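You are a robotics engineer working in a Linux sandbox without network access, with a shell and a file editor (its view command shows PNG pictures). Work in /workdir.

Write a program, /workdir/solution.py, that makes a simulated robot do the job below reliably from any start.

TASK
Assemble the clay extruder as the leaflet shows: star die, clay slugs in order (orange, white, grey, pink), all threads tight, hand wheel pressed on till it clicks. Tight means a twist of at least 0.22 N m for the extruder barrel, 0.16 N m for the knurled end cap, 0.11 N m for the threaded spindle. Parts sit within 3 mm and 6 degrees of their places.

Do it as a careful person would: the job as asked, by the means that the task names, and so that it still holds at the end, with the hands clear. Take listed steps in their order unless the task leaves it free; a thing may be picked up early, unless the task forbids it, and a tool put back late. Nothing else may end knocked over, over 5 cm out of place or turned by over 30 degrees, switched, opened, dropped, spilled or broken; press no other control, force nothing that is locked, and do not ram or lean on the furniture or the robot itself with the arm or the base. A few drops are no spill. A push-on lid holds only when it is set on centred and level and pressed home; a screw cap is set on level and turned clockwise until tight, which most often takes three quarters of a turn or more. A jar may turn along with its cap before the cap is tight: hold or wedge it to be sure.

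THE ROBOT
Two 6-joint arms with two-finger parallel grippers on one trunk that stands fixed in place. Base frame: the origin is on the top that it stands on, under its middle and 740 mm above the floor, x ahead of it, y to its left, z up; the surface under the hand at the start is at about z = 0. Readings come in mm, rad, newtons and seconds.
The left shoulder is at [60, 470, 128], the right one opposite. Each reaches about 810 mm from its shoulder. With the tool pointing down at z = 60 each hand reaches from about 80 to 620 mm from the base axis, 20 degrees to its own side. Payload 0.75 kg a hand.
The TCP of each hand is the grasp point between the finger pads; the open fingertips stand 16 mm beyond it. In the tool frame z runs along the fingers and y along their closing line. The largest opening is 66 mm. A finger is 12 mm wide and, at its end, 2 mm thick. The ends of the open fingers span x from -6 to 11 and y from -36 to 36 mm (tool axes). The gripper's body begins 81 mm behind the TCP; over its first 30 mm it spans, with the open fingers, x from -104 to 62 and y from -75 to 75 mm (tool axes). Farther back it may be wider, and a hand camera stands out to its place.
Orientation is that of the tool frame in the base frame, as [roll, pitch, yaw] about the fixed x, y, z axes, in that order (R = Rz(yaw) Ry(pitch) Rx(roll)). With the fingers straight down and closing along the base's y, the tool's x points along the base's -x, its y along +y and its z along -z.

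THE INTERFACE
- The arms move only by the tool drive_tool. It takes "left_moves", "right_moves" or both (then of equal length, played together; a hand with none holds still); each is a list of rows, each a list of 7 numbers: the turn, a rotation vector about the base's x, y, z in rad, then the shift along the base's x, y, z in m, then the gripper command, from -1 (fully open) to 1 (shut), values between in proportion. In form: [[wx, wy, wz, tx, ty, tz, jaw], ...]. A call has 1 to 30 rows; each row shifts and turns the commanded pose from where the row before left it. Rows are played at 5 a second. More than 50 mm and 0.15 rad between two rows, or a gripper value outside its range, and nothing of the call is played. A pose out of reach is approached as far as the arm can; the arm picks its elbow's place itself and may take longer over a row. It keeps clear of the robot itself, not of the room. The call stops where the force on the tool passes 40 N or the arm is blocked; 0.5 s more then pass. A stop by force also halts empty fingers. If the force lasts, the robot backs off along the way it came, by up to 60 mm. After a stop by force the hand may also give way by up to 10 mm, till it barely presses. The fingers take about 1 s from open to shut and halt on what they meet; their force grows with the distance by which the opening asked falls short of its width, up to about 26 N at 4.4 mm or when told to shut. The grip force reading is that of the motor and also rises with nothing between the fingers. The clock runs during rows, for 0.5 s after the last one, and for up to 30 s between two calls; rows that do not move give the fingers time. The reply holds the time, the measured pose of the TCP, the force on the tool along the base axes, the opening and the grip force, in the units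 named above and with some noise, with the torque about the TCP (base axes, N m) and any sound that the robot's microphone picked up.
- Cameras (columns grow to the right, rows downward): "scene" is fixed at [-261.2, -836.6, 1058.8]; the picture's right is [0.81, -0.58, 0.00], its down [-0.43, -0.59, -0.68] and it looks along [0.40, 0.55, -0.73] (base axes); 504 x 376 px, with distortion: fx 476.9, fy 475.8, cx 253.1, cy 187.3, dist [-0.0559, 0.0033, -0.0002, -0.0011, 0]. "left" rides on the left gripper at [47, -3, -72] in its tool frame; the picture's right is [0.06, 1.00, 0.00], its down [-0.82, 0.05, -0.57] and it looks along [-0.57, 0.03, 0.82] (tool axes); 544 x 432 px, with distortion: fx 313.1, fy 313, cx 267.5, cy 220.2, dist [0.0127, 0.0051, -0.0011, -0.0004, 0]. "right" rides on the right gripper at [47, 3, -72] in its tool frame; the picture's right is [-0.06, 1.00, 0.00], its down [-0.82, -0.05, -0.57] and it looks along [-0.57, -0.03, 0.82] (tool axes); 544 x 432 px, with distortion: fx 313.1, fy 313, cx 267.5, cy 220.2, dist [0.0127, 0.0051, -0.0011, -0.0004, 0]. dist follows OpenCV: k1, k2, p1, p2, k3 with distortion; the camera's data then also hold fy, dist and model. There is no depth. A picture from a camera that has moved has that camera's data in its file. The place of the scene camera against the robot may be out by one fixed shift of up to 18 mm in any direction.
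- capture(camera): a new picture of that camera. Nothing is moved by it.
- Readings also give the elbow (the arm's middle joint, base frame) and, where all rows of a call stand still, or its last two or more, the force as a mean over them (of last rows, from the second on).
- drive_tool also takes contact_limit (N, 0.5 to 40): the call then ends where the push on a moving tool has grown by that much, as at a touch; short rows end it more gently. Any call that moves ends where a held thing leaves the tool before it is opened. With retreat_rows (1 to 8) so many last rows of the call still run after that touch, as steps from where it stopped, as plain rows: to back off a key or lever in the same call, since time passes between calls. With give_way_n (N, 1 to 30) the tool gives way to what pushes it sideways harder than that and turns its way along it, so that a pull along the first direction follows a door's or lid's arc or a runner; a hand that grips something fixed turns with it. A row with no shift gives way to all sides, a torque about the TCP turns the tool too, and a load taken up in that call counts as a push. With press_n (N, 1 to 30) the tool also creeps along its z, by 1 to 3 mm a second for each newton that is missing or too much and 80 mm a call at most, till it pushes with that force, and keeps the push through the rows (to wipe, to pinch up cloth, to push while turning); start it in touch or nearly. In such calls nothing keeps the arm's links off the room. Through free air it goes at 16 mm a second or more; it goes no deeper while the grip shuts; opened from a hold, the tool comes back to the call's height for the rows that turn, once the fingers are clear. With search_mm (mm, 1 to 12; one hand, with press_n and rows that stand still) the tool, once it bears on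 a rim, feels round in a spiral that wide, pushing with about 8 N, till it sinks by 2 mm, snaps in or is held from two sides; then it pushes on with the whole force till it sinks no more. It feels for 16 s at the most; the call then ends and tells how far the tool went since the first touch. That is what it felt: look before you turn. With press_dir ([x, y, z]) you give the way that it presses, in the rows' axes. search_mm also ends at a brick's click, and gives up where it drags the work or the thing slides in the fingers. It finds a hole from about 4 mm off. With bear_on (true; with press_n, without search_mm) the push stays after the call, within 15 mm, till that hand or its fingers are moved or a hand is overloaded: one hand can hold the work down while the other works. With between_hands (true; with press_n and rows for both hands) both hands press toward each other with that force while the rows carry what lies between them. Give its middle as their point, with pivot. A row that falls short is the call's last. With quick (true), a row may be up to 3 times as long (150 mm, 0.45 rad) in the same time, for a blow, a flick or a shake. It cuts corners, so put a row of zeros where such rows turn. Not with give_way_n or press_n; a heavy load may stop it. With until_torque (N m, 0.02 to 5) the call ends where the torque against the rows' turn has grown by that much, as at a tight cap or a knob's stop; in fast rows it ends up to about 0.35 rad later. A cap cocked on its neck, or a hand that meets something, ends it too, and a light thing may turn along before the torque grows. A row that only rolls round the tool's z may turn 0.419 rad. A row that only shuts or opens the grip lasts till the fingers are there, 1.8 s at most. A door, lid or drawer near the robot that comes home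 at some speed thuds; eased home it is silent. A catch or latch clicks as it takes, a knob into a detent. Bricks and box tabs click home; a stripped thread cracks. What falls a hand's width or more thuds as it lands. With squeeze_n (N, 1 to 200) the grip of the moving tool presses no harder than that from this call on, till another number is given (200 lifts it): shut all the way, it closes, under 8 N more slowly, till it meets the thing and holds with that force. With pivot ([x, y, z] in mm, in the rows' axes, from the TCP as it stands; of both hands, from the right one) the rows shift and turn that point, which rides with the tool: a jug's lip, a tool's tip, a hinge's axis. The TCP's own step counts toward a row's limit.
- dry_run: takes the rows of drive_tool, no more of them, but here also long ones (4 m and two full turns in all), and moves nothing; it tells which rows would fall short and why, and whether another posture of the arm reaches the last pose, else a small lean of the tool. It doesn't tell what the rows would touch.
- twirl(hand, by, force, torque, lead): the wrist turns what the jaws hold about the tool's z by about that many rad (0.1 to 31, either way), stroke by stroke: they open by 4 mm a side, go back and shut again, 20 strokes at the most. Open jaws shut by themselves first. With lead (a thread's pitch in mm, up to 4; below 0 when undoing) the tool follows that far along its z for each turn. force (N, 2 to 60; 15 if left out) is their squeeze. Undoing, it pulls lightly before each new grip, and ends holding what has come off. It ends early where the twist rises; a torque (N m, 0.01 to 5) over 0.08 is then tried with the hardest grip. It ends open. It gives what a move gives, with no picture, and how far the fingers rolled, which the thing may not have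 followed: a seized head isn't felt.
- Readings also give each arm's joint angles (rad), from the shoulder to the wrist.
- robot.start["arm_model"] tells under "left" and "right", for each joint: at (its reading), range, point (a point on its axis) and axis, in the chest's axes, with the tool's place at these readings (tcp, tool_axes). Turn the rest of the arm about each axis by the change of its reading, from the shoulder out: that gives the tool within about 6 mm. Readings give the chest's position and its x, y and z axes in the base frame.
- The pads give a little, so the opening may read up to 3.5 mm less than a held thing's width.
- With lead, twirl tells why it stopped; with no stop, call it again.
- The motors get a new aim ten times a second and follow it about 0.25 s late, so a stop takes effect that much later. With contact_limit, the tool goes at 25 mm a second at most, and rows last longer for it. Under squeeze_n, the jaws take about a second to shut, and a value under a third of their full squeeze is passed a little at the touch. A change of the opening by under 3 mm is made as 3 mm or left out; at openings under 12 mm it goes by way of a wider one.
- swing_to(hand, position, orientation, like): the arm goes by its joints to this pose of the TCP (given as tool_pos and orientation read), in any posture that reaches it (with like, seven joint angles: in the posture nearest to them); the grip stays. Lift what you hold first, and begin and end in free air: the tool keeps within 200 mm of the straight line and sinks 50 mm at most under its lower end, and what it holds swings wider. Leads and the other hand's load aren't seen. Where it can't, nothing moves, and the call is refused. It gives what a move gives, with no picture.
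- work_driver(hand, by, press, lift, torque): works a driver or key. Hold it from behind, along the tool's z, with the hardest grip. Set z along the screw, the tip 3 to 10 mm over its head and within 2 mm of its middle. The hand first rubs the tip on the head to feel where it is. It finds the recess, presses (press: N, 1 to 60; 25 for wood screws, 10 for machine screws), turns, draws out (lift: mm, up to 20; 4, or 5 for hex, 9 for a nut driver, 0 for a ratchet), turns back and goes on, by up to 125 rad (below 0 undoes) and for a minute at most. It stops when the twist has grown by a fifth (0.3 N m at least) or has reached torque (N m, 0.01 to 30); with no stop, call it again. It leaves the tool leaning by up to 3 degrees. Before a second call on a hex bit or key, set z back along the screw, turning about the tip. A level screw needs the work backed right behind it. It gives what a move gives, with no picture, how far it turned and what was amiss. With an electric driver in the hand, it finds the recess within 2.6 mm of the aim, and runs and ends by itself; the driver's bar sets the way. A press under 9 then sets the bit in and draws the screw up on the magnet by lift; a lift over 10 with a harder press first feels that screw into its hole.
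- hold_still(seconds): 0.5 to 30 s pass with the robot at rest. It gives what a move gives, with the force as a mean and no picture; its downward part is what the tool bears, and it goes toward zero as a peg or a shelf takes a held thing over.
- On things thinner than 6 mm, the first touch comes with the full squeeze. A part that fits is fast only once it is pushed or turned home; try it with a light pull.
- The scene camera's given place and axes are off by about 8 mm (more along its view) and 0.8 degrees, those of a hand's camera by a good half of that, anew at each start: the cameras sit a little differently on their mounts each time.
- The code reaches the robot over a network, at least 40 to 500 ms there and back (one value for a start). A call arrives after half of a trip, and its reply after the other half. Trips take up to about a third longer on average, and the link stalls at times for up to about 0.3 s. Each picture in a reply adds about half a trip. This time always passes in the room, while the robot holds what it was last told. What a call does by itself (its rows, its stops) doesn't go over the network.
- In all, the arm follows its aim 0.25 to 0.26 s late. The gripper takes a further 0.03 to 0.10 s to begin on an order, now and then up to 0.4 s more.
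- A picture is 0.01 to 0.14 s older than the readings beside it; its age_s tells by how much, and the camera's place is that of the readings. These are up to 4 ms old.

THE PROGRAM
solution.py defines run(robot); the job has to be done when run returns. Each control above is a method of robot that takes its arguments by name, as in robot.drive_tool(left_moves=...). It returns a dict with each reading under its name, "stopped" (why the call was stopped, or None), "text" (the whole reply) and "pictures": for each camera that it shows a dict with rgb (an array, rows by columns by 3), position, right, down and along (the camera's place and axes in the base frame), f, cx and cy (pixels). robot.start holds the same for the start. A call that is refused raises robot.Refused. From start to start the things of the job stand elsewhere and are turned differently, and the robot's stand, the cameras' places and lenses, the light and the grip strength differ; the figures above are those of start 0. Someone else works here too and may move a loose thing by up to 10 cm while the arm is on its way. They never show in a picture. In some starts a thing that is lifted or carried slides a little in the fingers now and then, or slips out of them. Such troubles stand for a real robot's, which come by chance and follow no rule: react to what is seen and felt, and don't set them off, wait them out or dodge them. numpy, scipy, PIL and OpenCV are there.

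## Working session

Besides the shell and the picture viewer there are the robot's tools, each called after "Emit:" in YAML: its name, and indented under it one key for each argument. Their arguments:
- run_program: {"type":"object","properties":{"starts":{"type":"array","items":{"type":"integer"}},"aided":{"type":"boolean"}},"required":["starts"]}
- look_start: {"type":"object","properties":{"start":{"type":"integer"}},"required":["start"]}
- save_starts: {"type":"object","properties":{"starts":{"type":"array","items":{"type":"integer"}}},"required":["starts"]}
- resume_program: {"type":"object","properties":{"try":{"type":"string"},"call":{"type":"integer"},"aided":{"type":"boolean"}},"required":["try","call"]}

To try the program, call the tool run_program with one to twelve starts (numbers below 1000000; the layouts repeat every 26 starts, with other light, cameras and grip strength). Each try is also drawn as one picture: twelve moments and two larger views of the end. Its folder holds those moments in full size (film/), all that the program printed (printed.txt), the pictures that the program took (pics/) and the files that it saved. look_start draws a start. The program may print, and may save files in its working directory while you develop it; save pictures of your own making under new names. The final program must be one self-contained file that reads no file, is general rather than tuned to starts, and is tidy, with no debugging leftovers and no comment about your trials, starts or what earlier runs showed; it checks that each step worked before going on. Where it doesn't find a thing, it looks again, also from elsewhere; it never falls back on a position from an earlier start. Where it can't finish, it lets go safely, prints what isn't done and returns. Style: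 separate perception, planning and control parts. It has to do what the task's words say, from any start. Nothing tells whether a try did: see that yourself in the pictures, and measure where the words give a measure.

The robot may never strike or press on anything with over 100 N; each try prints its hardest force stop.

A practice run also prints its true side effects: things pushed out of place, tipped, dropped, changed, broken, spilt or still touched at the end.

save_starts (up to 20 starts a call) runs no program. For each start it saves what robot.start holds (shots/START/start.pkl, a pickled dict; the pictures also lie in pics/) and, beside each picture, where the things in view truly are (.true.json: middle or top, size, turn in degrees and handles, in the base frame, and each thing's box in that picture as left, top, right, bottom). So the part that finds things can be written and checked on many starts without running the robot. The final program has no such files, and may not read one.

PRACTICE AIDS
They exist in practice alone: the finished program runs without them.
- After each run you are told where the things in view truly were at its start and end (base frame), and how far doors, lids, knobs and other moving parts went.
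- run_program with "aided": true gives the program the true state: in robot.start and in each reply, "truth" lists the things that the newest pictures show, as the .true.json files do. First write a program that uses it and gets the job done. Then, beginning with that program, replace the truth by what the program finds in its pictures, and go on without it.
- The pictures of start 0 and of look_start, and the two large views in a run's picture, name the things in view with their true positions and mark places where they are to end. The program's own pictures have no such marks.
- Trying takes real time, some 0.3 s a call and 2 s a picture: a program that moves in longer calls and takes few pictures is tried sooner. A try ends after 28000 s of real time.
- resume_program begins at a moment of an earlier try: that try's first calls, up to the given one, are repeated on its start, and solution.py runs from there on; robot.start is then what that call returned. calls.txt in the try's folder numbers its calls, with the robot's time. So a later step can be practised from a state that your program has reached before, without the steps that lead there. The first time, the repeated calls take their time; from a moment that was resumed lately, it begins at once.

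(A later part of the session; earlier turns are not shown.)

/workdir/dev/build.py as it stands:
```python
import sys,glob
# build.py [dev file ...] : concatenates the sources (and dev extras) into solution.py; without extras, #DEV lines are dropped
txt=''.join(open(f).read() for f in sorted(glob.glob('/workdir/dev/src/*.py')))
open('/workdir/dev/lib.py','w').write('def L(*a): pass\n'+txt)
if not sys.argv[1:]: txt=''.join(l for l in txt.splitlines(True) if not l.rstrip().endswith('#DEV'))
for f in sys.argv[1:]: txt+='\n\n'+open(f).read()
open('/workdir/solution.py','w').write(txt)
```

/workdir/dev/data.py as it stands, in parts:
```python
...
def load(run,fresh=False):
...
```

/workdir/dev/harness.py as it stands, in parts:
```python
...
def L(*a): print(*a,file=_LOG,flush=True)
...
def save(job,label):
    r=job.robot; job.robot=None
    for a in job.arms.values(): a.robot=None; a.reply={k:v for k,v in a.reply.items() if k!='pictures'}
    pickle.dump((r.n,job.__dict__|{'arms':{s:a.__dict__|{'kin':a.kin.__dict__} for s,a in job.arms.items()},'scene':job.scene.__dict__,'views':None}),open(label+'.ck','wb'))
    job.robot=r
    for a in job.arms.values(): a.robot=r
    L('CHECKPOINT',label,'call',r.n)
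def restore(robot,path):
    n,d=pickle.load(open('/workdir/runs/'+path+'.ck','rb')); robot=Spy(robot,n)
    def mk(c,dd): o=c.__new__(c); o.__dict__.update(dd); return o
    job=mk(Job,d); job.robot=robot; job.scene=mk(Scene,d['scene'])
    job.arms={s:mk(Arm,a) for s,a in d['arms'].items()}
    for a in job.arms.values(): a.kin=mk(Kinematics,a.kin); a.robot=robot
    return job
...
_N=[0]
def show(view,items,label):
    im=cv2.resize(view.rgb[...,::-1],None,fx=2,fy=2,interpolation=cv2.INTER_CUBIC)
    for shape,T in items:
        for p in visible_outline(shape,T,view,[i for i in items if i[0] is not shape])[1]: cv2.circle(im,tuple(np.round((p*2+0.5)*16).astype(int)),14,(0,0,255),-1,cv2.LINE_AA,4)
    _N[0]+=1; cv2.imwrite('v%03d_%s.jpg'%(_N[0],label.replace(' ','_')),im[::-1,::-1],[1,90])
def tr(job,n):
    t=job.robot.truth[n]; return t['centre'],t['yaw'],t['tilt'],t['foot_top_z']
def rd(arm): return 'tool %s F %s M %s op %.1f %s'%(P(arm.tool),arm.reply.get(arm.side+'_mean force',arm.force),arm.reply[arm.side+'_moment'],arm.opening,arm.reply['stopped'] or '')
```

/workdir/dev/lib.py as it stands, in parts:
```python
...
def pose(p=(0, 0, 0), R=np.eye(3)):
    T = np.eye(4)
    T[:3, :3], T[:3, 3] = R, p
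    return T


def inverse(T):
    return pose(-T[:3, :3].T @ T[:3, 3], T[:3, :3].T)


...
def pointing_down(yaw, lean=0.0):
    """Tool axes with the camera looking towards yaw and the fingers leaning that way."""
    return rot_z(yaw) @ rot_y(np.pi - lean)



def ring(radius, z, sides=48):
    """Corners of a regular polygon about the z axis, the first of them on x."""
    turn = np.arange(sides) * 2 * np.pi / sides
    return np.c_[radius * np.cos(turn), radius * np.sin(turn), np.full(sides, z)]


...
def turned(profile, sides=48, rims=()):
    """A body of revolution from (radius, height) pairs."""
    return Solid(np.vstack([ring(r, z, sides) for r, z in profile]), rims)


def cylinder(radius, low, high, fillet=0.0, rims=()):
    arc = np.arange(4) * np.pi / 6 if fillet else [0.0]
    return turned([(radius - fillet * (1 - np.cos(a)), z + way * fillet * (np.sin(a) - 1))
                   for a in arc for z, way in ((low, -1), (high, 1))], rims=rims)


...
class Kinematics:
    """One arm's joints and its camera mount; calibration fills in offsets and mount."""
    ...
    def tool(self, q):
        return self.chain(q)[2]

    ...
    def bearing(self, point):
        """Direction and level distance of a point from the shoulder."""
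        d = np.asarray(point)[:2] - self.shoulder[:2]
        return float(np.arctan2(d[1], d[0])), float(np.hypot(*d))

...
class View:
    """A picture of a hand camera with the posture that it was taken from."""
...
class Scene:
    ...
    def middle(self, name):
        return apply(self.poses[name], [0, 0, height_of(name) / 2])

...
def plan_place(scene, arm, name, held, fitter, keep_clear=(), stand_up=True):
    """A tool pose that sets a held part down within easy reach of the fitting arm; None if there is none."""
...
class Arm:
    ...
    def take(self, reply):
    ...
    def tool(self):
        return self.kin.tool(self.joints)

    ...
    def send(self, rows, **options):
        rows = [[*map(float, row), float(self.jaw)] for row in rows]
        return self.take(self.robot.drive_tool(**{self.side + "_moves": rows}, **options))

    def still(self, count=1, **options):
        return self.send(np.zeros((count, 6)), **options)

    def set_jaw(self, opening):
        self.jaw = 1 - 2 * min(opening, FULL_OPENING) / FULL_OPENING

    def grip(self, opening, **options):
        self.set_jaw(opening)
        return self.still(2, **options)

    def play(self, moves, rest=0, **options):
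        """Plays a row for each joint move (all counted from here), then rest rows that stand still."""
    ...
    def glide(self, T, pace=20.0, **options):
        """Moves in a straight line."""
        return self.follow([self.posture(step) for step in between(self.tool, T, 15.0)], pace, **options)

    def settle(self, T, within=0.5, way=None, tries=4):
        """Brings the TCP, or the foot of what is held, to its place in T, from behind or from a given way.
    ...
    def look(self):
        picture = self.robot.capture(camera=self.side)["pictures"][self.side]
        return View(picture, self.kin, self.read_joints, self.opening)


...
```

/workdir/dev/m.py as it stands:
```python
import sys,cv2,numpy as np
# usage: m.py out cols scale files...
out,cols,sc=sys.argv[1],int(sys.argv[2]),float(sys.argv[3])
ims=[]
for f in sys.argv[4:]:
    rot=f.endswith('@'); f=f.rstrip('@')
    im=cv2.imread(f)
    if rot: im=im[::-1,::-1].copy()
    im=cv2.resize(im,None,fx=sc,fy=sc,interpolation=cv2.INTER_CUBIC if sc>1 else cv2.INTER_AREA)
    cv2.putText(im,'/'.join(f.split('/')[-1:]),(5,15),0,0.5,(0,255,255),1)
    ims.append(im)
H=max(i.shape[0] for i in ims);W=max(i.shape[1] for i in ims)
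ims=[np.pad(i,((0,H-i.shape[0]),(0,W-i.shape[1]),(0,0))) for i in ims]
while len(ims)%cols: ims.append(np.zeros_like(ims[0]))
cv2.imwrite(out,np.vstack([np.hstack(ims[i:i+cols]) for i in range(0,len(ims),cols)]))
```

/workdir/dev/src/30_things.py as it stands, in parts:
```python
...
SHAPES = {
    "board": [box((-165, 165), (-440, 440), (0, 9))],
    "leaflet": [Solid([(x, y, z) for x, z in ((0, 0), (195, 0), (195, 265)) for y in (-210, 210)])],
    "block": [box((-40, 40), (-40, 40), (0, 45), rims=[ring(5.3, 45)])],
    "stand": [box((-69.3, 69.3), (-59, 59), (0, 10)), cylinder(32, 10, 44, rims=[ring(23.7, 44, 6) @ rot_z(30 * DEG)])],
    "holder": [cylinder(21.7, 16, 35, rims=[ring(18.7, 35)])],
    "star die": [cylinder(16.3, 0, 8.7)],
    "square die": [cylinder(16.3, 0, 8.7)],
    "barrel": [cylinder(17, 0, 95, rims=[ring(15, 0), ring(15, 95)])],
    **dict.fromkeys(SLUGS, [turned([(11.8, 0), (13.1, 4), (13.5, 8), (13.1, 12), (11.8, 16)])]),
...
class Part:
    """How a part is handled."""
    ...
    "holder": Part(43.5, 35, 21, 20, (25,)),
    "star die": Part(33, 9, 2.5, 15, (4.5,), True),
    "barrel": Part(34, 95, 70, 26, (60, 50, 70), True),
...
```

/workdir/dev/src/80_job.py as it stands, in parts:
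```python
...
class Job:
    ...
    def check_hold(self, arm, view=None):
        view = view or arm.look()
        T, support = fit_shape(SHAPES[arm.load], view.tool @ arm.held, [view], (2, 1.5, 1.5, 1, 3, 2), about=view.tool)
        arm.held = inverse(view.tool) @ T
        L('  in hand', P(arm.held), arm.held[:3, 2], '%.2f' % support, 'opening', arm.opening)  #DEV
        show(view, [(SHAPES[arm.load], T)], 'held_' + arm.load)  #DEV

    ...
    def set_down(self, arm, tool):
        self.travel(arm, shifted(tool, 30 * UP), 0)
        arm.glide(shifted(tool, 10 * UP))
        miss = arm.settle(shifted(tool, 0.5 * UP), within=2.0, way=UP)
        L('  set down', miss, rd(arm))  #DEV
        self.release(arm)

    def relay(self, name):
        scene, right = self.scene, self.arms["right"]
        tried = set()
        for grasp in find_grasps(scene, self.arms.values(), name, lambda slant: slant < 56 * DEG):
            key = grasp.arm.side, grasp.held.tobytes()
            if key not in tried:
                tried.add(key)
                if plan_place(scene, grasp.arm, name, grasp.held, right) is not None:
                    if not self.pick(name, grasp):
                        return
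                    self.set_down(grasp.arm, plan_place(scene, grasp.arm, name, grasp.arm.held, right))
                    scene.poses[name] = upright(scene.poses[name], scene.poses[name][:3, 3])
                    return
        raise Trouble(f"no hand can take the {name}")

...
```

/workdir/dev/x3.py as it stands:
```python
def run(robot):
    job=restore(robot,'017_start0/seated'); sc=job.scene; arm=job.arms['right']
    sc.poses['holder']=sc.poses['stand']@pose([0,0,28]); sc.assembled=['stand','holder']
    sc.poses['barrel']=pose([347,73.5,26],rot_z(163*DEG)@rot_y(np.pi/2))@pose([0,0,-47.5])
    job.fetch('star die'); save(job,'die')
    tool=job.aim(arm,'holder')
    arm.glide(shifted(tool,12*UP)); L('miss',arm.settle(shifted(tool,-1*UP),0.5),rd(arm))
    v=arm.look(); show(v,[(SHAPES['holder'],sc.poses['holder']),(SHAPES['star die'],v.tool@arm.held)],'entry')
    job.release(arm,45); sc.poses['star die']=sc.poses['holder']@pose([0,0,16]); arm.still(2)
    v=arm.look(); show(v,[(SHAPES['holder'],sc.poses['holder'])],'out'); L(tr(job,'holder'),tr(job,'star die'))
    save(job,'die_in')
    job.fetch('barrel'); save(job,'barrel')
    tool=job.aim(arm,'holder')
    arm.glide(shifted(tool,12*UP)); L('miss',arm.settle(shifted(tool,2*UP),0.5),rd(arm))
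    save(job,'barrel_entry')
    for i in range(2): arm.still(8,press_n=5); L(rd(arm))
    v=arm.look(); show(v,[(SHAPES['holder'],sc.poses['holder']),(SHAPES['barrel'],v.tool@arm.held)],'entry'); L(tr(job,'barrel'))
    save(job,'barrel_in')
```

View /workdir/out/a.png

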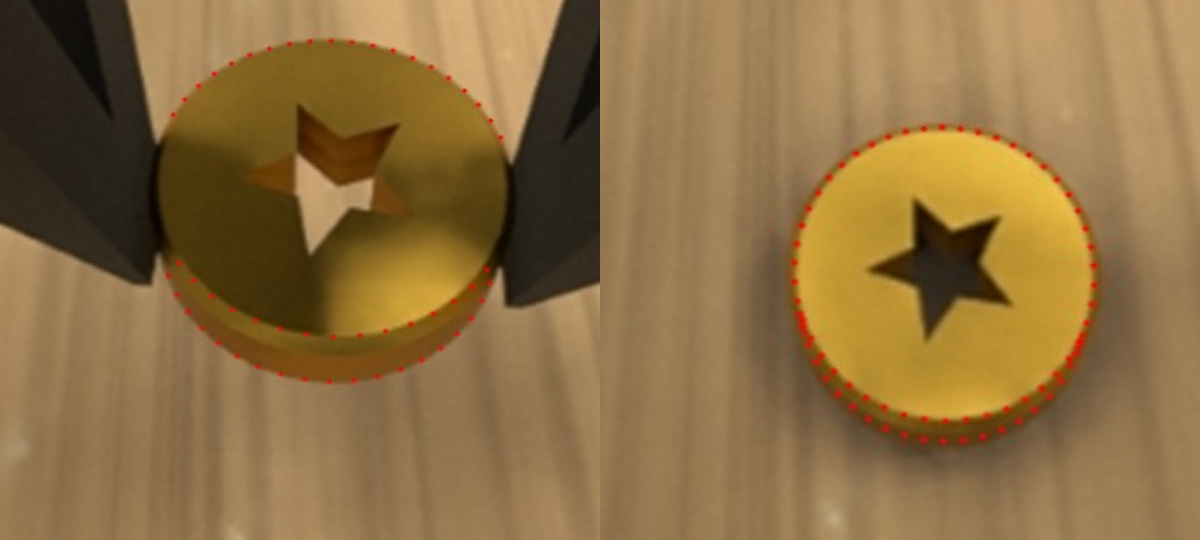

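```bash
cd /workdir/dev; python3 - <<'E'
s=open('src/30_things.py').read()
s=s.replace('''    "star die": [cylinder(16.3, 0, 8.7)],
    "square die": [cylinder(16.3, 0, 8.7)],
''','''    **dict.fromkeys(("star die", "square die"), [turned([(16, 0), (17, 1), (17, 8), (16, 9)], rims=[ring(16, 0), ring(16, 9)])]),
''')
s=s.replace('"star die": Part(33,','"star die": Part(34,')
open('src/30_things.py','w').write(s)
s=open('src/80_job.py').read()
s=s.replace("self.set_down(grasp.arm, plan_place(scene, grasp.arm, name, grasp.arm.held, right))","""tool = plan_place(scene, grasp.arm, name, grasp.held, right)
                    self.set_down(grasp.arm, tool @ grasp.held @ pose(R=(inverse(grasp.held) @ grasp.arm.held)[:3, :3] if 0 else np.eye(3)) @ inverse(grasp.arm.held))""")
s=s.replace("@ pose(R=(inverse(grasp.held) @ grasp.arm.held)[:3, :3] if 0 else np.eye(3)) ","")
s=s.replace("(2, 1.5, 1.5, 1, 3, 2), about=view.tool","(2, 1.5, 0.7, 1, 2, 1), about=view.tool")
open('src/80_job.py','w').write(s)
s=open('harness.py').read()
s=s.replace('''    _N[0]+=1;''','''    pickle.dump((label,dict(rgb=view.rgb,f=view.focal[0],fy=view.focal[1],cx=view.middle[0]+.5,cy=view.middle[1]+.5,dist=view.dist),view.kin.__dict__,view.read_joints,view.opening,[(next((n for n in SHAPES if SHAPES[n] is s),None),T) for s,T in items]),open('v%03d.pkl'%(_N[0]+1),'wb'))
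    _N[0]+=1;''')
open('harness.py','w').write(s)
E
cat >> data.py <<'E'
def load_view(f):
    label,pic,kd,q,o,items=pickle.load(open(f,'rb')); k=Kinematics.__new__(Kinematics); k.__dict__.update(kd)
    return label,View(pic,k,q,o),items
E
python3 build.py harness.py x3.py
```

```text
(no output)
```

Emit:
resume_program:
  try: "017_start0"
  call: 78
  aided: true

```text
start 0: the program ran to its end; ended at 318 s after 80 calls; force stops 0; side effects: gun barrel is still touched; picture: runs/020_start0/film.png
truly, at the start (base frame, mm): cast extruder stand middle [300.0, -148.0, 31.0], turned -98.0 degrees; six-sided die holder middle [240.0, 126.0, 27.0], turned -90.0 degrees; star die middle [141.0, 134.0, 9.0], turned 88.0 degrees; orange clay slug middle [144.0, -110.0, 13.0], turned -38.0 degrees; white clay slug middle [195.0, -402.0, 17.0], turned 18.0 degrees; grey clay slug middle [99.0, -22.0, 8.0], turned -73.0 degrees; pink clay slug middle [458.0, -50.0, 17.0], turned -152.0 degrees; extruder piston middle [281.0, -404.0, 18.0], turned 66.0 degrees; extruder barrel middle [342.0, 75.0, 26.0], turned 73.0 degrees; knurled end cap middle [436.0, -115.0, 21.0], turned -55.0 degrees; threaded spindle middle [397.0, -413.0, 20.0], turned -68.0 degrees; hand wheel middle [396.0, 279.0, 19.0], turned -14.0 degrees; extruder ware board middle [320.0, -35.0, 5.0], turned -90.0 degrees; spindle block middle [389.0, -305.0, 32.0], turned -90.0 degrees; clay extruder leaflet middle [594.0, -50.0, 133.0], turned -90.0 degrees; sealed red paint pot middle [616.0, -477.0, 31.0], turned -78.0 degrees
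truly, at the end (base frame, mm): cast extruder stand middle [300.0, -148.0, 31.0], turned -98.0 degrees; six-sided die holder middle [300.0, -147.0, 55.0], turned -97.0 degrees; star die middle [300.0, -148.0, 59.0], turned 2.0 degrees; orange clay slug middle [144.0, -110.0, 13.0], turned -38.0 degrees; white clay slug middle [195.0, -402.0, 17.0], turned 18.0 degrees; grey clay slug middle [99.0, -22.0, 8.0], turned -73.0 degrees; pink clay slug middle [458.0, -50.0, 17.0], turned -152.0 degrees; extruder piston middle [281.0, -404.0, 18.0], turned 66.0 degrees; extruder barrel middle [301.0, -147.0, 117.0], turned -169.0 degrees; knurled end cap middle [436.0, -115.0, 21.0], turned -55.0 degrees; threaded spindle middle [397.0, -413.0, 20.0], turned -68.0 degrees; hand wheel middle [396.0, 279.0, 19.0], turned -14.0 degrees; extruder ware board middle [320.0, -35.0, 5.0], turned -90.0 degrees; spindle block middle [389.0, -305.0, 32.0], turned -90.0 degrees; clay extruder leaflet middle [594.0, -50.0, 133.0], turned -90.0 degrees; square die middle [241.0, 291.0, 14.0], turned -90.0 degrees
```

```bash
cd /workdir/runs/020_start0; cat log.txt printed.txt; python3 ../../dev/m.py /workdir/out/a.png 3 0.4 v0*aim*.jpg v0*entry.jpg v0*out.jpg
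```

```text
pick star die left slant 0.0 [144.  133.2  22.7] tilt 18.6 yaw 166.9 seen [154.4 132.8   9.1] tilt 0.0 yaw 0.0 moved [ 5.91 -0.7   4.35] 0.00
again star die 3 [ 80.3 184.4  -0.3] tilt 0.0 yaw 0.0 0.6515551802029955
pick star die left slant 0.0 [ 80.2 182.9  18.2] tilt 0.0 yaw 84.0 seen [ 79.9 185.   -0.5] tilt 0.0 yaw 0.0 moved [-0.48  0.63 -0.27] 0.68
  miss [ 0.34 -0.56  1.36] force [-0.6 -0.5  2. ]
  gripped 33.4 15.2 held [ 0.9  0.4 17.1] tilt 0.3 yaw 84.0
  in hand [-1.   0.  16.4] tilt 0.4 yaw 84.0 [ 0.01 -0.   -1.  ] 0.80 opening 33.4
  set down [-1.16  1.03 -0.77] tool [212.   -0.8  26.7] tilt 0.5 yaw 9.0 F [ 0.1 -0.5  0.5] M [0.02, 0.03, -0.02] op 33.4 
pick star die right slant 0.0 [211.7   0.4  28.8] tilt 0.0 yaw -111.0 seen [211.4  -1.7  10.2] tilt 0.0 yaw -75.0 moved [ 0.22 -0.67 -0.12] 0.69
  miss [-0.89  0.68 -1.11] force [-0.8 -0.7  0.6]
  gripped 33.3 14.4 held [ 1.1  1.1 19.6] tilt 0.1 yaw -35.7
  in hand [ 0.9  0.1 19.9] tilt 0.2 yaw -35.7 [ 0. -0. -1.] 0.71 opening 33.3
CHECKPOINT die call 113
  in hand [ 0.9 -0.  20. ] tilt 0.5 yaw -35.7 [ 0.   -0.01 -1.  ] 0.75 opening 33.3
  aim holder [ 304.9 -149.    37.3] tilt 0.0 yaw 81.4 moved [ 0.44  0.2  -0.77] 0.76
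miss [-0.92  0.26 -0.47] tool [ 306.1 -148.4   91.8] tilt 0.7 yaw -125.7 F [-0.1 -0.8  0.6] M [-0.01, 0.02, 0.01] op 33.3 
([301.0, -147.0, 55.0], -98.0, 0, [37.0, 72.0]) ([301.0, -148.0, 59.0], 1.0, 0, [54.0, 63.0])
CHECKPOINT die_in call 125
pick barrel left slant 55.0 [334.7  77.3  31.8] tilt 35.0 yaw 163.0 seen [392.1  59.7  26. ] tilt 89.5 yaw 162.7 moved [-0.36  0.08 -0.02] 0.48
  miss [0.27 0.09 0.46] force [-1.1  2.1  0.7]
  gripped 32.9 25.6 held [-46.7   0.3  39.1] tilt 55.1 yaw 0.6
  in hand [-46.7   0.1  38.8] tilt 55.3 yaw 0.6 [ 0.82 -0.   -0.57] 0.44 opening 32.9
  set down [ 3.08  0.92 -0.33] tool [202.   -2.2  70.3] tilt 55.1 yaw 15.1 F [-2.3 -0.6  7. ] M [-0.2, 1.27, -0.11] op 32.9 
pick barrel right slant 0.0 [207.3   0.5  95.8] tilt 0.0 yaw -105.2 seen [207.4  -2.   10. ] tilt 0.0 yaw 14.8 moved [ 0.43 -1.03  0.2 ] 0.38
  miss [-0.1  -0.42 -1.39] force [-0.3  0.   0.9]
  gripped 33.0 26.1 held [ 2.2 -0.3 87.4] tilt 0.3 yaw -120.4
  in hand [ 0.8 -0.5 85.7] tilt 1.2 yaw -120.4 [ 0.02  0.01 -1.  ] 0.45 opening 33.0
CHECKPOINT barrel call 150
  in hand [ 0.6 -0.5 85.5] tilt 1.4 yaw -120.4 [ 0.02  0.01 -1.  ] 0.59 opening 33.0
  aim holder [ 305.4 -149.1   37.5] tilt 0.0 yaw 81.4 moved [ 0.53 -0.06  0.17] 0.75
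miss [0.49 0.05 0.47] tool [ 307.  -147.   159.5] tilt 1.7 yaw -120.3 F [0.9 0.8 0.9] M [-0.04, 0.03, -0.01] op 33.0 
CHECKPOINT barrel_entry call 155
tool [ 307.1 -147.   155.9] tilt 1.5 yaw -120.1 F [0.22, -0.18, 4.88] M [0.01, -0.14, -0.07] op 32.9 
tool [ 307.1 -146.9  155.9] tilt 1.4 yaw -120.1 F [-0.11, -0.72, 5.86] M [-0.01, -0.1, -0.03] op 32.9 
([301.0, -147.0, 117.0], -169.0, 1, [69.0, 165.0])
CHECKPOINT barrel_in call 158
```

```bash
cd /workdir/runs/020_start0; ls film; grep -n "" calls.txt | sed -n 125,150p | tr '\n' ';'; python3 - <<'E'
import re
t=open('raw.txt').read().split('# ')
for b in t:
    if re.match(r'13[3-9] |14[01] ',b): print(' | '.join(l for l in b.splitlines() if l.startswith(('left_tool','left_or','left_force','left_mom','left_joint','1'))))
E
```

```text
00_143s.png
01_151s.png
02_170s.png
03_180s.png
04_190s.png
05_216s.png
06_228s.png
07_255s.png
08_270s.png
09_284s.png
10_318s.png
11_318s.png
125:125 245.6 s capture;126:126 249.5 s drive_tool;127:127 253.2 s drive_tool;128:128 253.2 s capture;129:129 255.1 s drive_tool;130:130 258.0 s drive_tool;131:131 261.0 s drive_tool;132:132 262.4 s drive_tool;133:133 264.2 s drive_tool;134:134 264.2 s capture;135:135 269.7 s drive_tool;136:136 271.1 s drive_tool;137:137 274.1 s drive_tool;138:138 277.1 s drive_tool;139:139 280.1 s drive_tool;140:140 283.1 s drive_tool;141:141 284.2 s drive_tool;142:142 285.6 s drive_tool;143:143 291.3 s drive_tool;144:144 295.3 s drive_tool;145:145 295.4 s capture;146:146 296.9 s drive_tool;147:147 299.8 s drive_tool;148:148 301.2 s drive_tool;149:149 303.0 s drive_tool;150:150 303.1 s capture;133 drive_tool {} [('left_moves', 6)] | left_tool_pos: [339.0, 87.7, 68.1] | left_orientation: [3.136, 0.576, 2.916] | left_force: [-0.6, -0.5, -2.7] | left_moment: [-0.03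, -0.02, 0.02] | left_joint angles: [1.122, 0.3, 0.0, 1.838, -0.684, 0.747, 1.351]
134 capture {'camera': 'left'} []
135 drive_tool {} [('left_moves', 23)] | left_tool_pos: [208.3, 4.5, 104.6] | left_orientation: [-3.112, -0.946, 0.353] | left_force: [-0.5, 3.8, -0.6] | left_moment: [-0.04, -0.01, 0.02] | left_joint angles: [1.574, 0.717, 0.0, 1.171, -0.855, 1.684, -1.107]
136 drive_tool {} [('left_moves', 4)] | left_tool_pos: [207.9, 6.0, 82.6] | left_orientation: [3.119, -0.976, 0.356] | left_force: [0.0, 0.0, 0.0] | left_moment: [0.04, 0.04, 0.0] | left_joint angles: [1.588, 0.719, 0.0, 1.262, -0.894, 1.606, -1.026]
137 drive_tool {} [('left_moves', 12)] | left_tool_pos: [204.6, 5.9, 72.3] | left_orientation: [3.098, -0.97, 0.373] | left_force: [-2.1, 0.4, 3.4] | left_moment: [-0.05, 0.56, -0.02] | left_joint angles: [1.593, 0.73, 0.0, 1.278, -0.892, 1.585, -0.993]
138 drive_tool {} [('left_moves', 12)] | left_tool_pos: [210.7, 8.4, 70.1] | left_orientation: [3.128, -0.981, 0.36] | left_force: [-0.4, -0.5, 1.0] | left_moment: [-0.01, 0.13, 0.05] | left_joint angles: [1.581, 0.74, 0.0, 1.272, -0.895, 1.593, -1.005]
139 drive_tool {} [('left_moves', 12)] | left_tool_pos: [204.4, 5.1, 71.2] | left_orientation: [3.117, -0.971, 0.356] | left_force: [-2.1, -3.5, 7.4] | left_moment: [-0.24, 1.37, 0.06] | left_joint angles: [1.593, 0.737, 0.0, 1.269, -0.888, 1.588, -1.005]
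140 drive_tool {} [('left_moves', 12)] | left_tool_pos: [204.6, 6.3, 71.6] | left_orientation: [3.112, -0.972, 0.363] | left_force: [-2.3, -0.6, 7.0] | left_moment: [-0.2, 1.27, -0.11] | left_joint angles: [1.593, 0.733, 0.0, 1.274, -0.89, 1.59, -0.998]
141 drive_tool {} [('left_moves', 2)] | left_tool_pos: [204.9, 5.8, 71.6] | left_orientation: [3.109, -0.972, 0.363] | left_force: [-1.3, -2.5, 6.5] | left_moment: [-0.18, 1.26, -0.06] | left_joint angles: [1.593, 0.733, 0.0, 1.276, -0.892, 1.587, -0.998]
```

View /workdir/runs/020_start0/film.png

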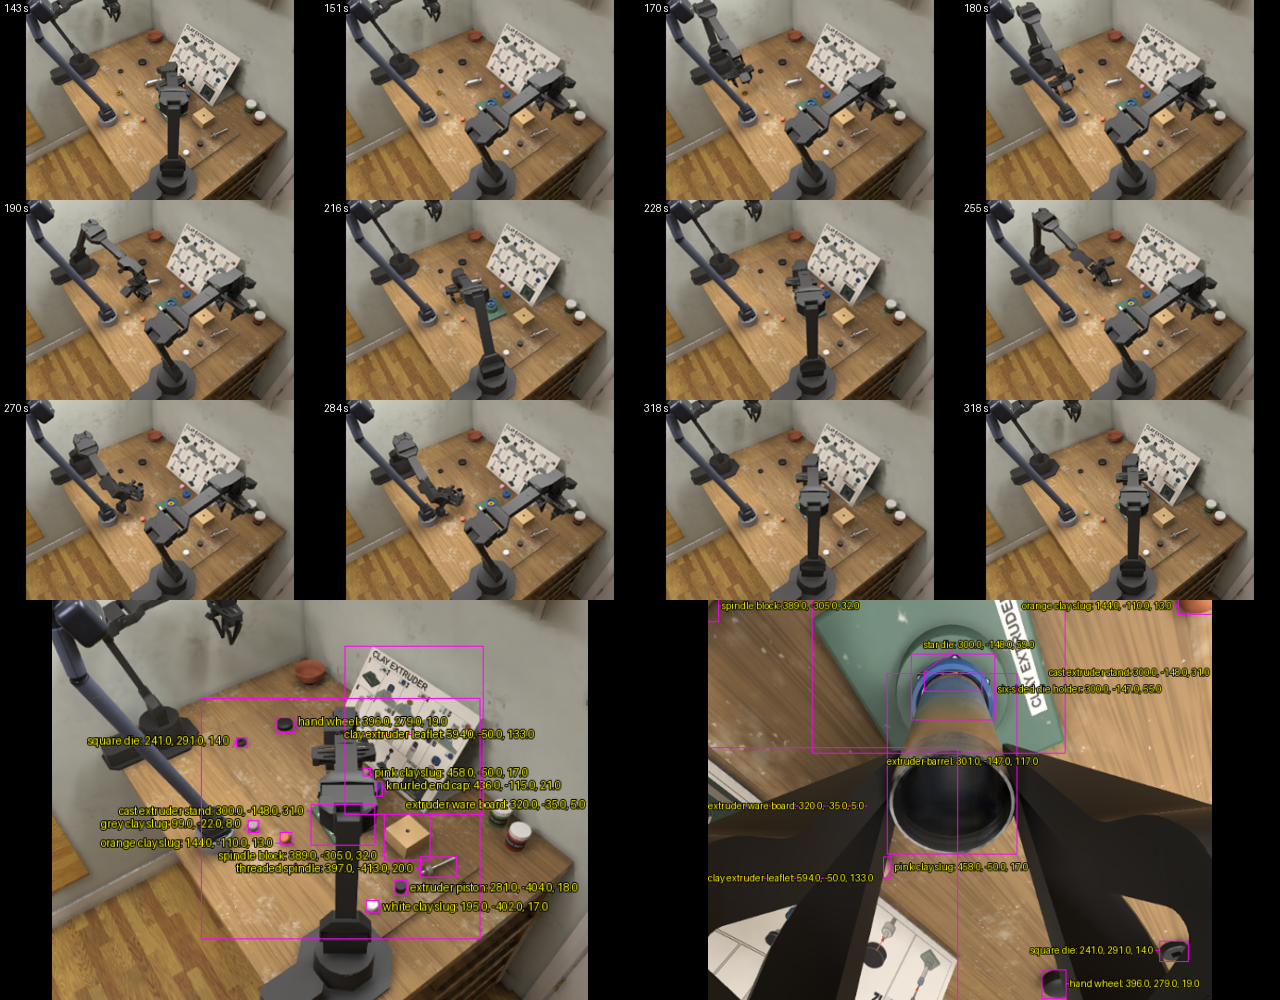

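```bash
cd /workdir/dev; cat > x4.py <<'E'
def run(robot):
    job=restore(robot,'020_start0/barrel_in'); sc=job.scene; arm=job.arms['right']; robot=job.robot
    for i in range(4):
        arm.send([[0,0,-0.2,0,0,0]]*3,press_n=4); L(rd(arm))
    arm.look(); L(tr(job,'barrel'),tr(job,'holder'))
    for i in range(3):
        rep=arm.take(robot.twirl(hand='right',by=6.28,force=20,torque=0.3,lead=2)); L(rd(arm),arm.joints); L(rep['text'].split('time_s')[0],'...',rep['text'][-300:])
        arm.look(); L(tr(job,'barrel'),tr(job,'holder'))
E
python3 build.py harness.py x4.py
```

```text
(no output)
```

Emit:
resume_program:
  try: "020_start0"
  call: 158
  aided: true

```text
start 0: the program ran to its end; ended at 426 s after 11 calls; force stops 0; side effects: none; picture: runs/021_start0/film.png
truly, at the start (base frame, mm): cast extruder stand middle [300.0, -148.0, 31.0], turned -98.0 degrees; six-sided die holder middle [240.0, 126.0, 27.0], turned -90.0 degrees; star die middle [141.0, 134.0, 9.0], turned 88.0 degrees; orange clay slug middle [144.0, -110.0, 13.0], turned -38.0 degrees; white clay slug middle [195.0, -402.0, 17.0], turned 18.0 degrees; grey clay slug middle [99.0, -22.0, 8.0], turned -73.0 degrees; pink clay slug middle [458.0, -50.0, 17.0], turned -152.0 degrees; extruder piston middle [281.0, -404.0, 18.0], turned 66.0 degrees; extruder barrel middle [342.0, 75.0, 26.0], turned 73.0 degrees; knurled end cap middle [436.0, -115.0, 21.0], turned -55.0 degrees; threaded spindle middle [397.0, -413.0, 20.0], turned -68.0 degrees; hand wheel middle [396.0, 279.0, 19.0], turned -14.0 degrees; extruder ware board middle [320.0, -35.0, 5.0], turned -90.0 degrees; spindle block middle [389.0, -305.0, 32.0], turned -90.0 degrees; clay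 extruder leaflet middle [594.0, -50.0, 133.0], turned -90.0 degrees; sealed red paint pot middle [616.0, -477.0, 31.0], turned -78.0 degrees
truly, at the end (base frame, mm): cast extruder stand middle [300.0, -147.0, 31.0], turned -98.0 degrees; six-sided die holder middle [301.0, -147.0, 56.0], turned -98.0 degrees; orange clay slug middle [144.0, -110.0, 13.0], turned -37.0 degrees; white clay slug middle [195.0, -402.0, 17.0], turned 18.0 degrees; grey clay slug middle [99.0, -22.0, 8.0], turned -73.0 degrees; pink clay slug middle [458.0, -50.0, 17.0], turned -152.0 degrees; extruder piston middle [281.0, -403.0, 18.0], turned 66.0 degrees; extruder barrel middle [305.0, -144.0, 112.0], turned 180.0 degrees; knurled end cap middle [437.0, -115.0, 21.0], turned -55.0 degrees; threaded spindle middle [397.0, -413.0, 20.0], turned -68.0 degrees; hand wheel middle [396.0, 279.0, 19.0], turned -14.0 degrees; extruder ware board middle [320.0, -35.0, 5.0], turned -90.0 degrees; spindle block middle [389.0, -305.0, 32.0], turned -90.0 degrees; clay extruder leaflet middle [594.0, -50.0, 133.0], turned -90.0 degrees; square die middle [241.0, 291.0, 14.0], turned -90.0 degrees; terracotta pinch bowl middle [616.0, 453.0, 26.0], turned -90.0 degrees
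```

```bash
cd /workdir/runs/021_start0; cat log.txt printed.txt; tail -12 calls.txt
```

```text
tool [ 307.9 -147.6  155.6] tilt 1.0 yaw -153.7 F [ 0.7 -1.5  8.1] M [-0.35, -0.14, 0.06] op 32.9 
tool [ 307.5 -149.5  155.7] tilt 1.1 yaw 172.0 F [ 1.2 -0.3  5.2] M [-0.46, -0.09, 0.09] op 32.9 
tool [ 306.2 -150.2  155.1] tilt 1.6 yaw 137.2 F [-0.7 -3.   6.1] M [-0.49, 0.24, 0.08] op 32.9 
tool [ 304.5 -148.9  155.1] tilt 2.1 yaw 103.0 F [-1.3 -1.5  4.6] M [-0.35, 0.4, 0.08] op 32.9 
([300.0, -146.0, 116.0], 56.0, 1, [68.0, 164.0]) ([301.0, -147.0, 55.0], -98.0, 1, [37.0, 73.0])
tool [ 303.5 -150.4  150.9] tilt 3.0 yaw 104.1 F [0.97, 1.14, 0.6] M [-0.03, 0.01, 0.05] op 50.9  [ 0.92  0.13  1.66 -0.01  1.29  2.25]
 ... .03, 0.01, 0.05]
right_gripper_width: 50.9
right_grasp_force: 0.1
right_joint angles: [0.922, 0.14, 0.0, 1.655, 0.01, 1.319, 2.281]
right_elbow: [121.0, -390.0, 416.9]
chest position: [-0.0, -0.0, 128.2]
chest axes: [[1.0, 0.0, 0.0], [0.0, 1.0, 0.0], [0.0, 0.0, 1.0]]
fingers rolled: 6.283
strokes: 3
([300.0, -147.0, 114.0], 59.0, 0, [66.0, 161.0]) ([300.0, -147.0, 55.0], -100.0, 0, [37.0, 72.0])
tool [ 302.9 -153.5  149.5] tilt 2.9 yaw 104.7 F [1.54, 2.0, 0.73] M [0.0, 0.0, 0.05] op 50.9  [ 0.92  0.13  1.68 -0.01  1.29  2.24]
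 ... 0.0, 0.0, 0.05]
right_gripper_width: 50.9
right_grasp_force: 0.1
right_joint angles: [0.92, 0.133, 0.0, 1.667, 0.005, 1.318, 2.271]
right_elbow: [120.0, -390.8, 417.2]
chest position: [-0.0, -0.0, 128.2]
chest axes: [[1.0, 0.0, 0.0], [0.0, 1.0, 0.0], [0.0, 0.0, 1.0]]
fingers rolled: 6.283
strokes: 3
([301.0, -147.0, 112.0], 60.0, 0, [64.0, 159.0]) ([301.0, -147.0, 55.0], -99.0, 0, [37.0, 72.0])
  #168 twirl {'hand': 'right', 'by': 6.28, 'force': 20, 'torque': 0.3, 'lead': 2} STOPPED the twist at the wrist rose to the torque asked for
tool [ 301.6 -149.2  149.7] tilt 2.3 yaw -157.9 F [0.18, 0.3, 0.65] M [-0.04, 0.02, 0.0] op 65.7 the twist at the wrist rose to the torque asked for [ 0.93  0.14  1.65 -0.02  1.31  0.55]
 ... 0.0
right_joint angles: [0.932, 0.148, 0.0, 1.646, 0.002, 1.335, 0.583]
right_elbow: [121.8, -387.1, 415.9]
chest position: [-0.0, -0.0, 128.2]
chest axes: [[1.0, 0.0, 0.0], [0.0, 1.0, 0.0], [0.0, 0.0, 1.0]]
fingers rolled: 5.48
strokes: 4
stopped: the twist at the wrist rose to the torque asked for
([305.0, -144.0, 112.0], 180.0, 5, [62.0, 161.0]) ([301.0, -147.0, 56.0], -98.0, 5, [36.0, 76.0])
158 317.7 s capture
159 318.9 s drive_tool
160 320.1 s drive_tool
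161 321.3 s drive_tool
162 322.5 s drive_tool
163 322.5 s capture
164 352.2 s twirl
165 352.2 s capture
166 381.4 s twirl
167 381.5 s capture
168 425.6 s twirl
169 425.6 s capture
```

```bash
cd /workdir/dev; cat > x4.py <<'E'
def run(robot):
    job=restore(robot,'020_start0/barrel_in'); sc=job.scene; arm=job.arms['right']; robot=job.robot
    H=sc.poses['holder']; z=arm.tool[2,3]; arm.load=None
    arm.grip(50); L(rd(arm))
    T=pose([*H[:2,3],z],pointing_down(kin_yaw(arm)))
    L(arm.settle(T,0.5),rd(arm),arm.joints); arm.look(); L(tr(job,'barrel'),tr(job,'holder'))
    rep=arm.take(robot.twirl(hand='right',by=31,force=15,torque=0.3,lead=2)); L(rd(arm),arm.joints,rep['text'].split('1.0]]')[-1])
    v=arm.look(); L(tr(job,'barrel'),tr(job,'holder'))
    save(job,'twirled')
    arm.grip(0,squeeze_n=200); arm.still(3); L(rd(arm))
    for i in range(12):
        arm.play([[0,0,0,0,0,0.02]],rest=2); v=arm.look(); L(rd(arm),tr(job,'barrel')[:3],tr(job,'holder')[1],tr(job,'stand')[1],arm.reply['text'].split('1.0]]')[-1])
        if abs(arm.reply['right_moment'][2])>0.65: break
    arm.grip(50); arm.look();L(rd(arm),tr(job,'barrel'),tr(job,'holder'))
def kin_yaw(arm): return arm.kin.bearing(arm.tool[:3,3])[0]
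E
python3 build.py harness.py x4.py
```

```text
(no output)
```

Emit:
resume_program:
  try: "020_start0"
  call: 158
  aided: true

```text
start 0: the program ran to its end; ended at 418 s after 36 calls; force stops 0; side effects: none; picture: runs/022_start0/film.png
truly, at the start (base frame, mm): cast extruder stand middle [300.0, -148.0, 31.0], turned -98.0 degrees; six-sided die holder middle [240.0, 126.0, 27.0], turned -90.0 degrees; star die middle [141.0, 134.0, 9.0], turned 88.0 degrees; orange clay slug middle [144.0, -110.0, 13.0], turned -38.0 degrees; white clay slug middle [195.0, -402.0, 17.0], turned 18.0 degrees; grey clay slug middle [99.0, -22.0, 8.0], turned -73.0 degrees; pink clay slug middle [458.0, -50.0, 17.0], turned -152.0 degrees; extruder piston middle [281.0, -404.0, 18.0], turned 66.0 degrees; extruder barrel middle [342.0, 75.0, 26.0], turned 73.0 degrees; knurled end cap middle [436.0, -115.0, 21.0], turned -55.0 degrees; threaded spindle middle [397.0, -413.0, 20.0], turned -68.0 degrees; hand wheel middle [396.0, 279.0, 19.0], turned -14.0 degrees; extruder ware board middle [320.0, -35.0, 5.0], turned -90.0 degrees; spindle block middle [389.0, -305.0, 32.0], turned -90.0 degrees; clay extruder leaflet middle [594.0, -50.0, 133.0], turned -90.0 degrees; sealed red paint pot middle [616.0, -477.0, 31.0], turned -78.0 degrees
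truly, at the end (base frame, mm): cast extruder stand middle [300.0, -148.0, 31.0], turned -98.0 degrees; six-sided die holder middle [300.0, -148.0, 55.0], turned -101.0 degrees; orange clay slug middle [144.0, -110.0, 13.0], turned -38.0 degrees; white clay slug middle [195.0, -402.0, 17.0], turned 18.0 degrees; grey clay slug middle [99.0, -22.0, 8.0], turned -73.0 degrees; extruder piston middle [281.0, -403.0, 18.0], turned 66.0 degrees; extruder barrel middle [300.0, -148.0, 111.0], turned -148.0 degrees; knurled end cap middle [436.0, -115.0, 21.0], turned -55.0 degrees; threaded spindle middle [397.0, -413.0, 20.0], turned -68.0 degrees; hand wheel middle [396.0, 279.0, 19.0], turned -14.0 degrees; extruder ware board middle [320.0, -35.0, 5.0], turned -90.0 degrees; spindle block middle [389.0, -305.0, 32.0], turned -90.0 degrees; clay extruder leaflet middle [594.0, -50.0, 133.0], turned -90.0 degrees; square die middle [241.0, 291.0, 14.0], turned -90.0 degrees; terracotta pinch bowl middle [616.0, 453.0, 26.0], turned -90.0 degrees; sealed green paint pot middle [641.0, -397.0, 31.0], turned -78.0 degrees
```

```bash
cd /workdir/runs/022_start0; cat log.txt printed.txt
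```

```text
tool [ 307.1 -147.   156.1] tilt 1.4 yaw -120.2 F [0.42, 0.51, 0.49] M [0.0, -0.03, 0.02] op 49.9 
[ 0.81  0.11 -0.4 ] tool [ 304.6 -149.2  156.3] tilt 0.2 yaw -127.5 F [-0.2  0.8  1.7] M [-0.01, 0.0, 0.02] op 49.9  [0.92 0.17 1.6  0.   1.38 0.  ]
([300.0, -148.0, 116.0], -169.0, 0, [69.0, 164.0]) ([300.0, -148.0, 55.0], -97.0, 0, [37.0, 72.0])
tool [ 305.7 -148.2  146.3] tilt 1.2 yaw 85.7 F [1.35, 1.75, 0.3] M [-0.02, 0.04, 0.02] op 51.1  [ 0.92  0.19  1.6  -0.01  1.37  2.57] 
fingers rolled: 18.326
strokes: 7
([300.0, -148.0, 111.0], -135.0, 0, [63.0, 158.0]) ([300.0, -148.0, 55.0], -98.0, 0, [37.0, 72.0])
CHECKPOINT twirled call 166
tool [ 305.1 -148.8  146.2] tilt 1.3 yaw 85.5 F [0.65, 0.49, 0.2] M [-0.03, -0.02, 0.03] op 32.9 
tool [ 305.1 -148.6  146.2] tilt 1.4 yaw 84.6 F [0.76, 0.92, -0.06] M [-0.07, 0.01, 0.07] op 32.9  ([301.0, -147.0, 111.0], -136.0, 0) -99.0 -98.0 
tool [ 305.1 -148.6  146.1] tilt 1.3 yaw 83.4 F [0.64, 0.17, -0.2] M [-0.03, -0.02, 0.02] op 32.9  ([301.0, -147.0, 111.0], -137.0, 0) -100.0 -98.0 
tool [ 305.  -148.6  146.1] tilt 1.3 yaw 82.3 F [0.16, 0.45, 0.43] M [-0.06, -0.02, 0.1] op 32.9  ([300.0, -147.0, 111.0], -138.0, 0) -100.0 -98.0 
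tool [ 305.  -148.6  146.2] tilt 1.3 yaw 81.3 F [0.65, 0.07, 1.77] M [-0.1, 0.07, 0.05] op 32.9  ([300.0, -147.0, 111.0], -139.0, 0) -100.0 -98.0 
tool [ 304.9 -148.6  146.2] tilt 1.2 yaw 79.9 F [0.54, 0.5, 0.99] M [-0.04, 0.01, 0.04] op 32.9  ([300.0, -147.0, 111.0], -140.0, 0) -100.0 -98.0 
tool [ 304.9 -148.6  146.1] tilt 1.3 yaw 79.1 F [0.87, 0.61, 0.71] M [-0.05, 0.02, 0.02] op 32.9  ([300.0, -147.0, 111.0], -141.0, 0) -101.0 -98.0 
tool [ 304.9 -148.6  146.2] tilt 1.2 yaw 77.7 F [1.47, 0.9, 2.88] M [-0.09, 0.06, 0.03] op 32.9  ([300.0, -147.0, 111.0], -143.0, 0) -101.0 -98.0 
tool [ 304.8 -148.8  146.2] tilt 1.2 yaw 76.7 F [0.99, 0.98, 0.35] M [-0.09, 0.07, 0.07] op 32.7  ([300.0, -148.0, 111.0], -144.0, 0) -101.0 -98.0 
tool [ 304.7 -148.9  146.1] tilt 1.3 yaw 75.7 F [1.29, 0.44, -0.2] M [0.1, -0.08, 0.09] op 32.7  ([300.0, -148.0, 111.0], -145.0, 0) -101.0 -98.0 
tool [ 304.7 -148.9  146.2] tilt 1.2 yaw 74.3 F [0.76, 0.98, -0.15] M [-0.08, 0.05, 0.07] op 32.7  ([300.0, -148.0, 111.0], -146.0, 0) -101.0 -98.0 
tool [ 304.4 -148.6  146.2] tilt 1.3 yaw 73.2 F [0.62, 0.58, 0.85] M [-0.05, 0.06, 0.05] op 32.7  ([300.0, -148.0, 111.0], -147.0, 0) -101.0 -98.0 
tool [ 304.5 -148.5  146.2] tilt 1.2 yaw 72.3 F [0.78, 0.61, 1.61] M [-0.07, 0.11, 0.07] op 32.7  ([300.0, -147.0, 111.0], -148.0, 0) -101.0 -98.0 
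tool [ 304.1 -149.1  146.2] tilt 1.4 yaw 71.9 F [-0.09, -0.65, 0.29] M [0.03, -0.02, 0.03] op 49.6  ([300.0, -148.0, 111.0], -148.0, 0, [63.0, 158.0]) ([300.0, -148.0, 55.0], -101.0, 0, [37.0, 72.0])
```

```bash
cd /workdir/dev; cat > x4.py <<'E'
def run(robot):
    job=restore(robot,'022_start0/twirled'); sc=job.scene; arm=job.arms['right']; robot=job.robot
    H=sc.poses['holder']; z=150; arm.set_jaw(50)
    T=pose([*H[:2,3],z],pointing_down(kin_yaw(arm)))
    arm.glide(T)
    L(arm.settle(T,0.5),rd(arm),arm.joints); arm.look(); L(tr(job,'barrel'),tr(job,'holder'))
    rep=arm.take(robot.twirl(hand='right',by=31,force=15,torque=0.3,lead=2)); L(rd(arm),arm.joints,rep['text'].split('1.0]]')[-1])
    v=arm.look(); L(tr(job,'barrel'),tr(job,'holder'))
    save(job,'twirled')
    arm.grip(0,squeeze_n=200); arm.still(3); L(rd(arm))
    for i in range(14):
        arm.play([[0,0,0,0,0,0.02]],rest=2); v=arm.look(); L(rd(arm),tr(job,'barrel')[:3],tr(job,'holder')[1],tr(job,'stand')[1],arm.reply['text'].split('1.0]]')[-1])
        if abs(arm.reply['right_moment'][2])>0.75: break
    arm.grip(50); arm.look();L(rd(arm),tr(job,'barrel'),tr(job,'holder'))
def kin_yaw(arm): return arm.kin.bearing(arm.tool[:3,3])[0]
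E
python3 build.py harness.py x4.py
```

```text
(no output)
```

Emit:
resume_program:
  try: "022_start0"
  call: 166
  aided: true

```text
start 0: the program ran to its end; ended at 467 s after 40 calls; force stops 0; side effects: none; picture: runs/023_start0/film.png
truly, at the start (base frame, mm): cast extruder stand middle [300.0, -148.0, 31.0], turned -98.0 degrees; six-sided die holder middle [240.0, 126.0, 27.0], turned -90.0 degrees; star die middle [141.0, 134.0, 9.0], turned 88.0 degrees; orange clay slug middle [144.0, -110.0, 13.0], turned -38.0 degrees; white clay slug middle [195.0, -402.0, 17.0], turned 18.0 degrees; grey clay slug middle [99.0, -22.0, 8.0], turned -73.0 degrees; pink clay slug middle [458.0, -50.0, 17.0], turned -152.0 degrees; extruder piston middle [281.0, -404.0, 18.0], turned 66.0 degrees; extruder barrel middle [342.0, 75.0, 26.0], turned 73.0 degrees; knurled end cap middle [436.0, -115.0, 21.0], turned -55.0 degrees; threaded spindle middle [397.0, -413.0, 20.0], turned -68.0 degrees; hand wheel middle [396.0, 279.0, 19.0], turned -14.0 degrees; extruder ware board middle [320.0, -35.0, 5.0], turned -90.0 degrees; spindle block middle [389.0, -305.0, 32.0], turned -90.0 degrees; clay extruder leaflet middle [594.0, -50.0, 133.0], turned -90.0 degrees; sealed red paint pot middle [616.0, -477.0, 31.0], turned -78.0 degrees
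truly, at the end (base frame, mm): cast extruder stand middle [300.0, -148.0, 31.0], turned -98.0 degrees; six-sided die holder middle [300.0, -148.0, 55.0], turned -101.0 degrees; orange clay slug middle [144.0, -110.0, 13.0], turned -38.0 degrees; white clay slug middle [195.0, -402.0, 17.0], turned 18.0 degrees; grey clay slug middle [99.0, -22.0, 8.0], turned -73.0 degrees; pink clay slug middle [458.0, -50.0, 17.0], turned -152.0 degrees; extruder piston middle [281.0, -404.0, 18.0], turned 66.0 degrees; extruder barrel middle [300.0, -148.0, 110.0], turned 171.0 degrees; knurled end cap middle [436.0, -115.0, 21.0], turned -55.0 degrees; threaded spindle middle [397.0, -413.0, 20.0], turned -68.0 degrees; hand wheel middle [396.0, 279.0, 19.0], turned -14.0 degrees; extruder ware board middle [320.0, -35.0, 5.0], turned -90.0 degrees; spindle block middle [389.0, -305.0, 32.0], turned -90.0 degrees; clay extruder leaflet middle [594.0, -50.0, 133.0], turned -90.0 degrees; square die middle [241.0, 291.0, 14.0], turned -90.0 degrees; terracotta pinch bowl middle [616.0, 453.0, 26.0], turned -90.0 degrees
```

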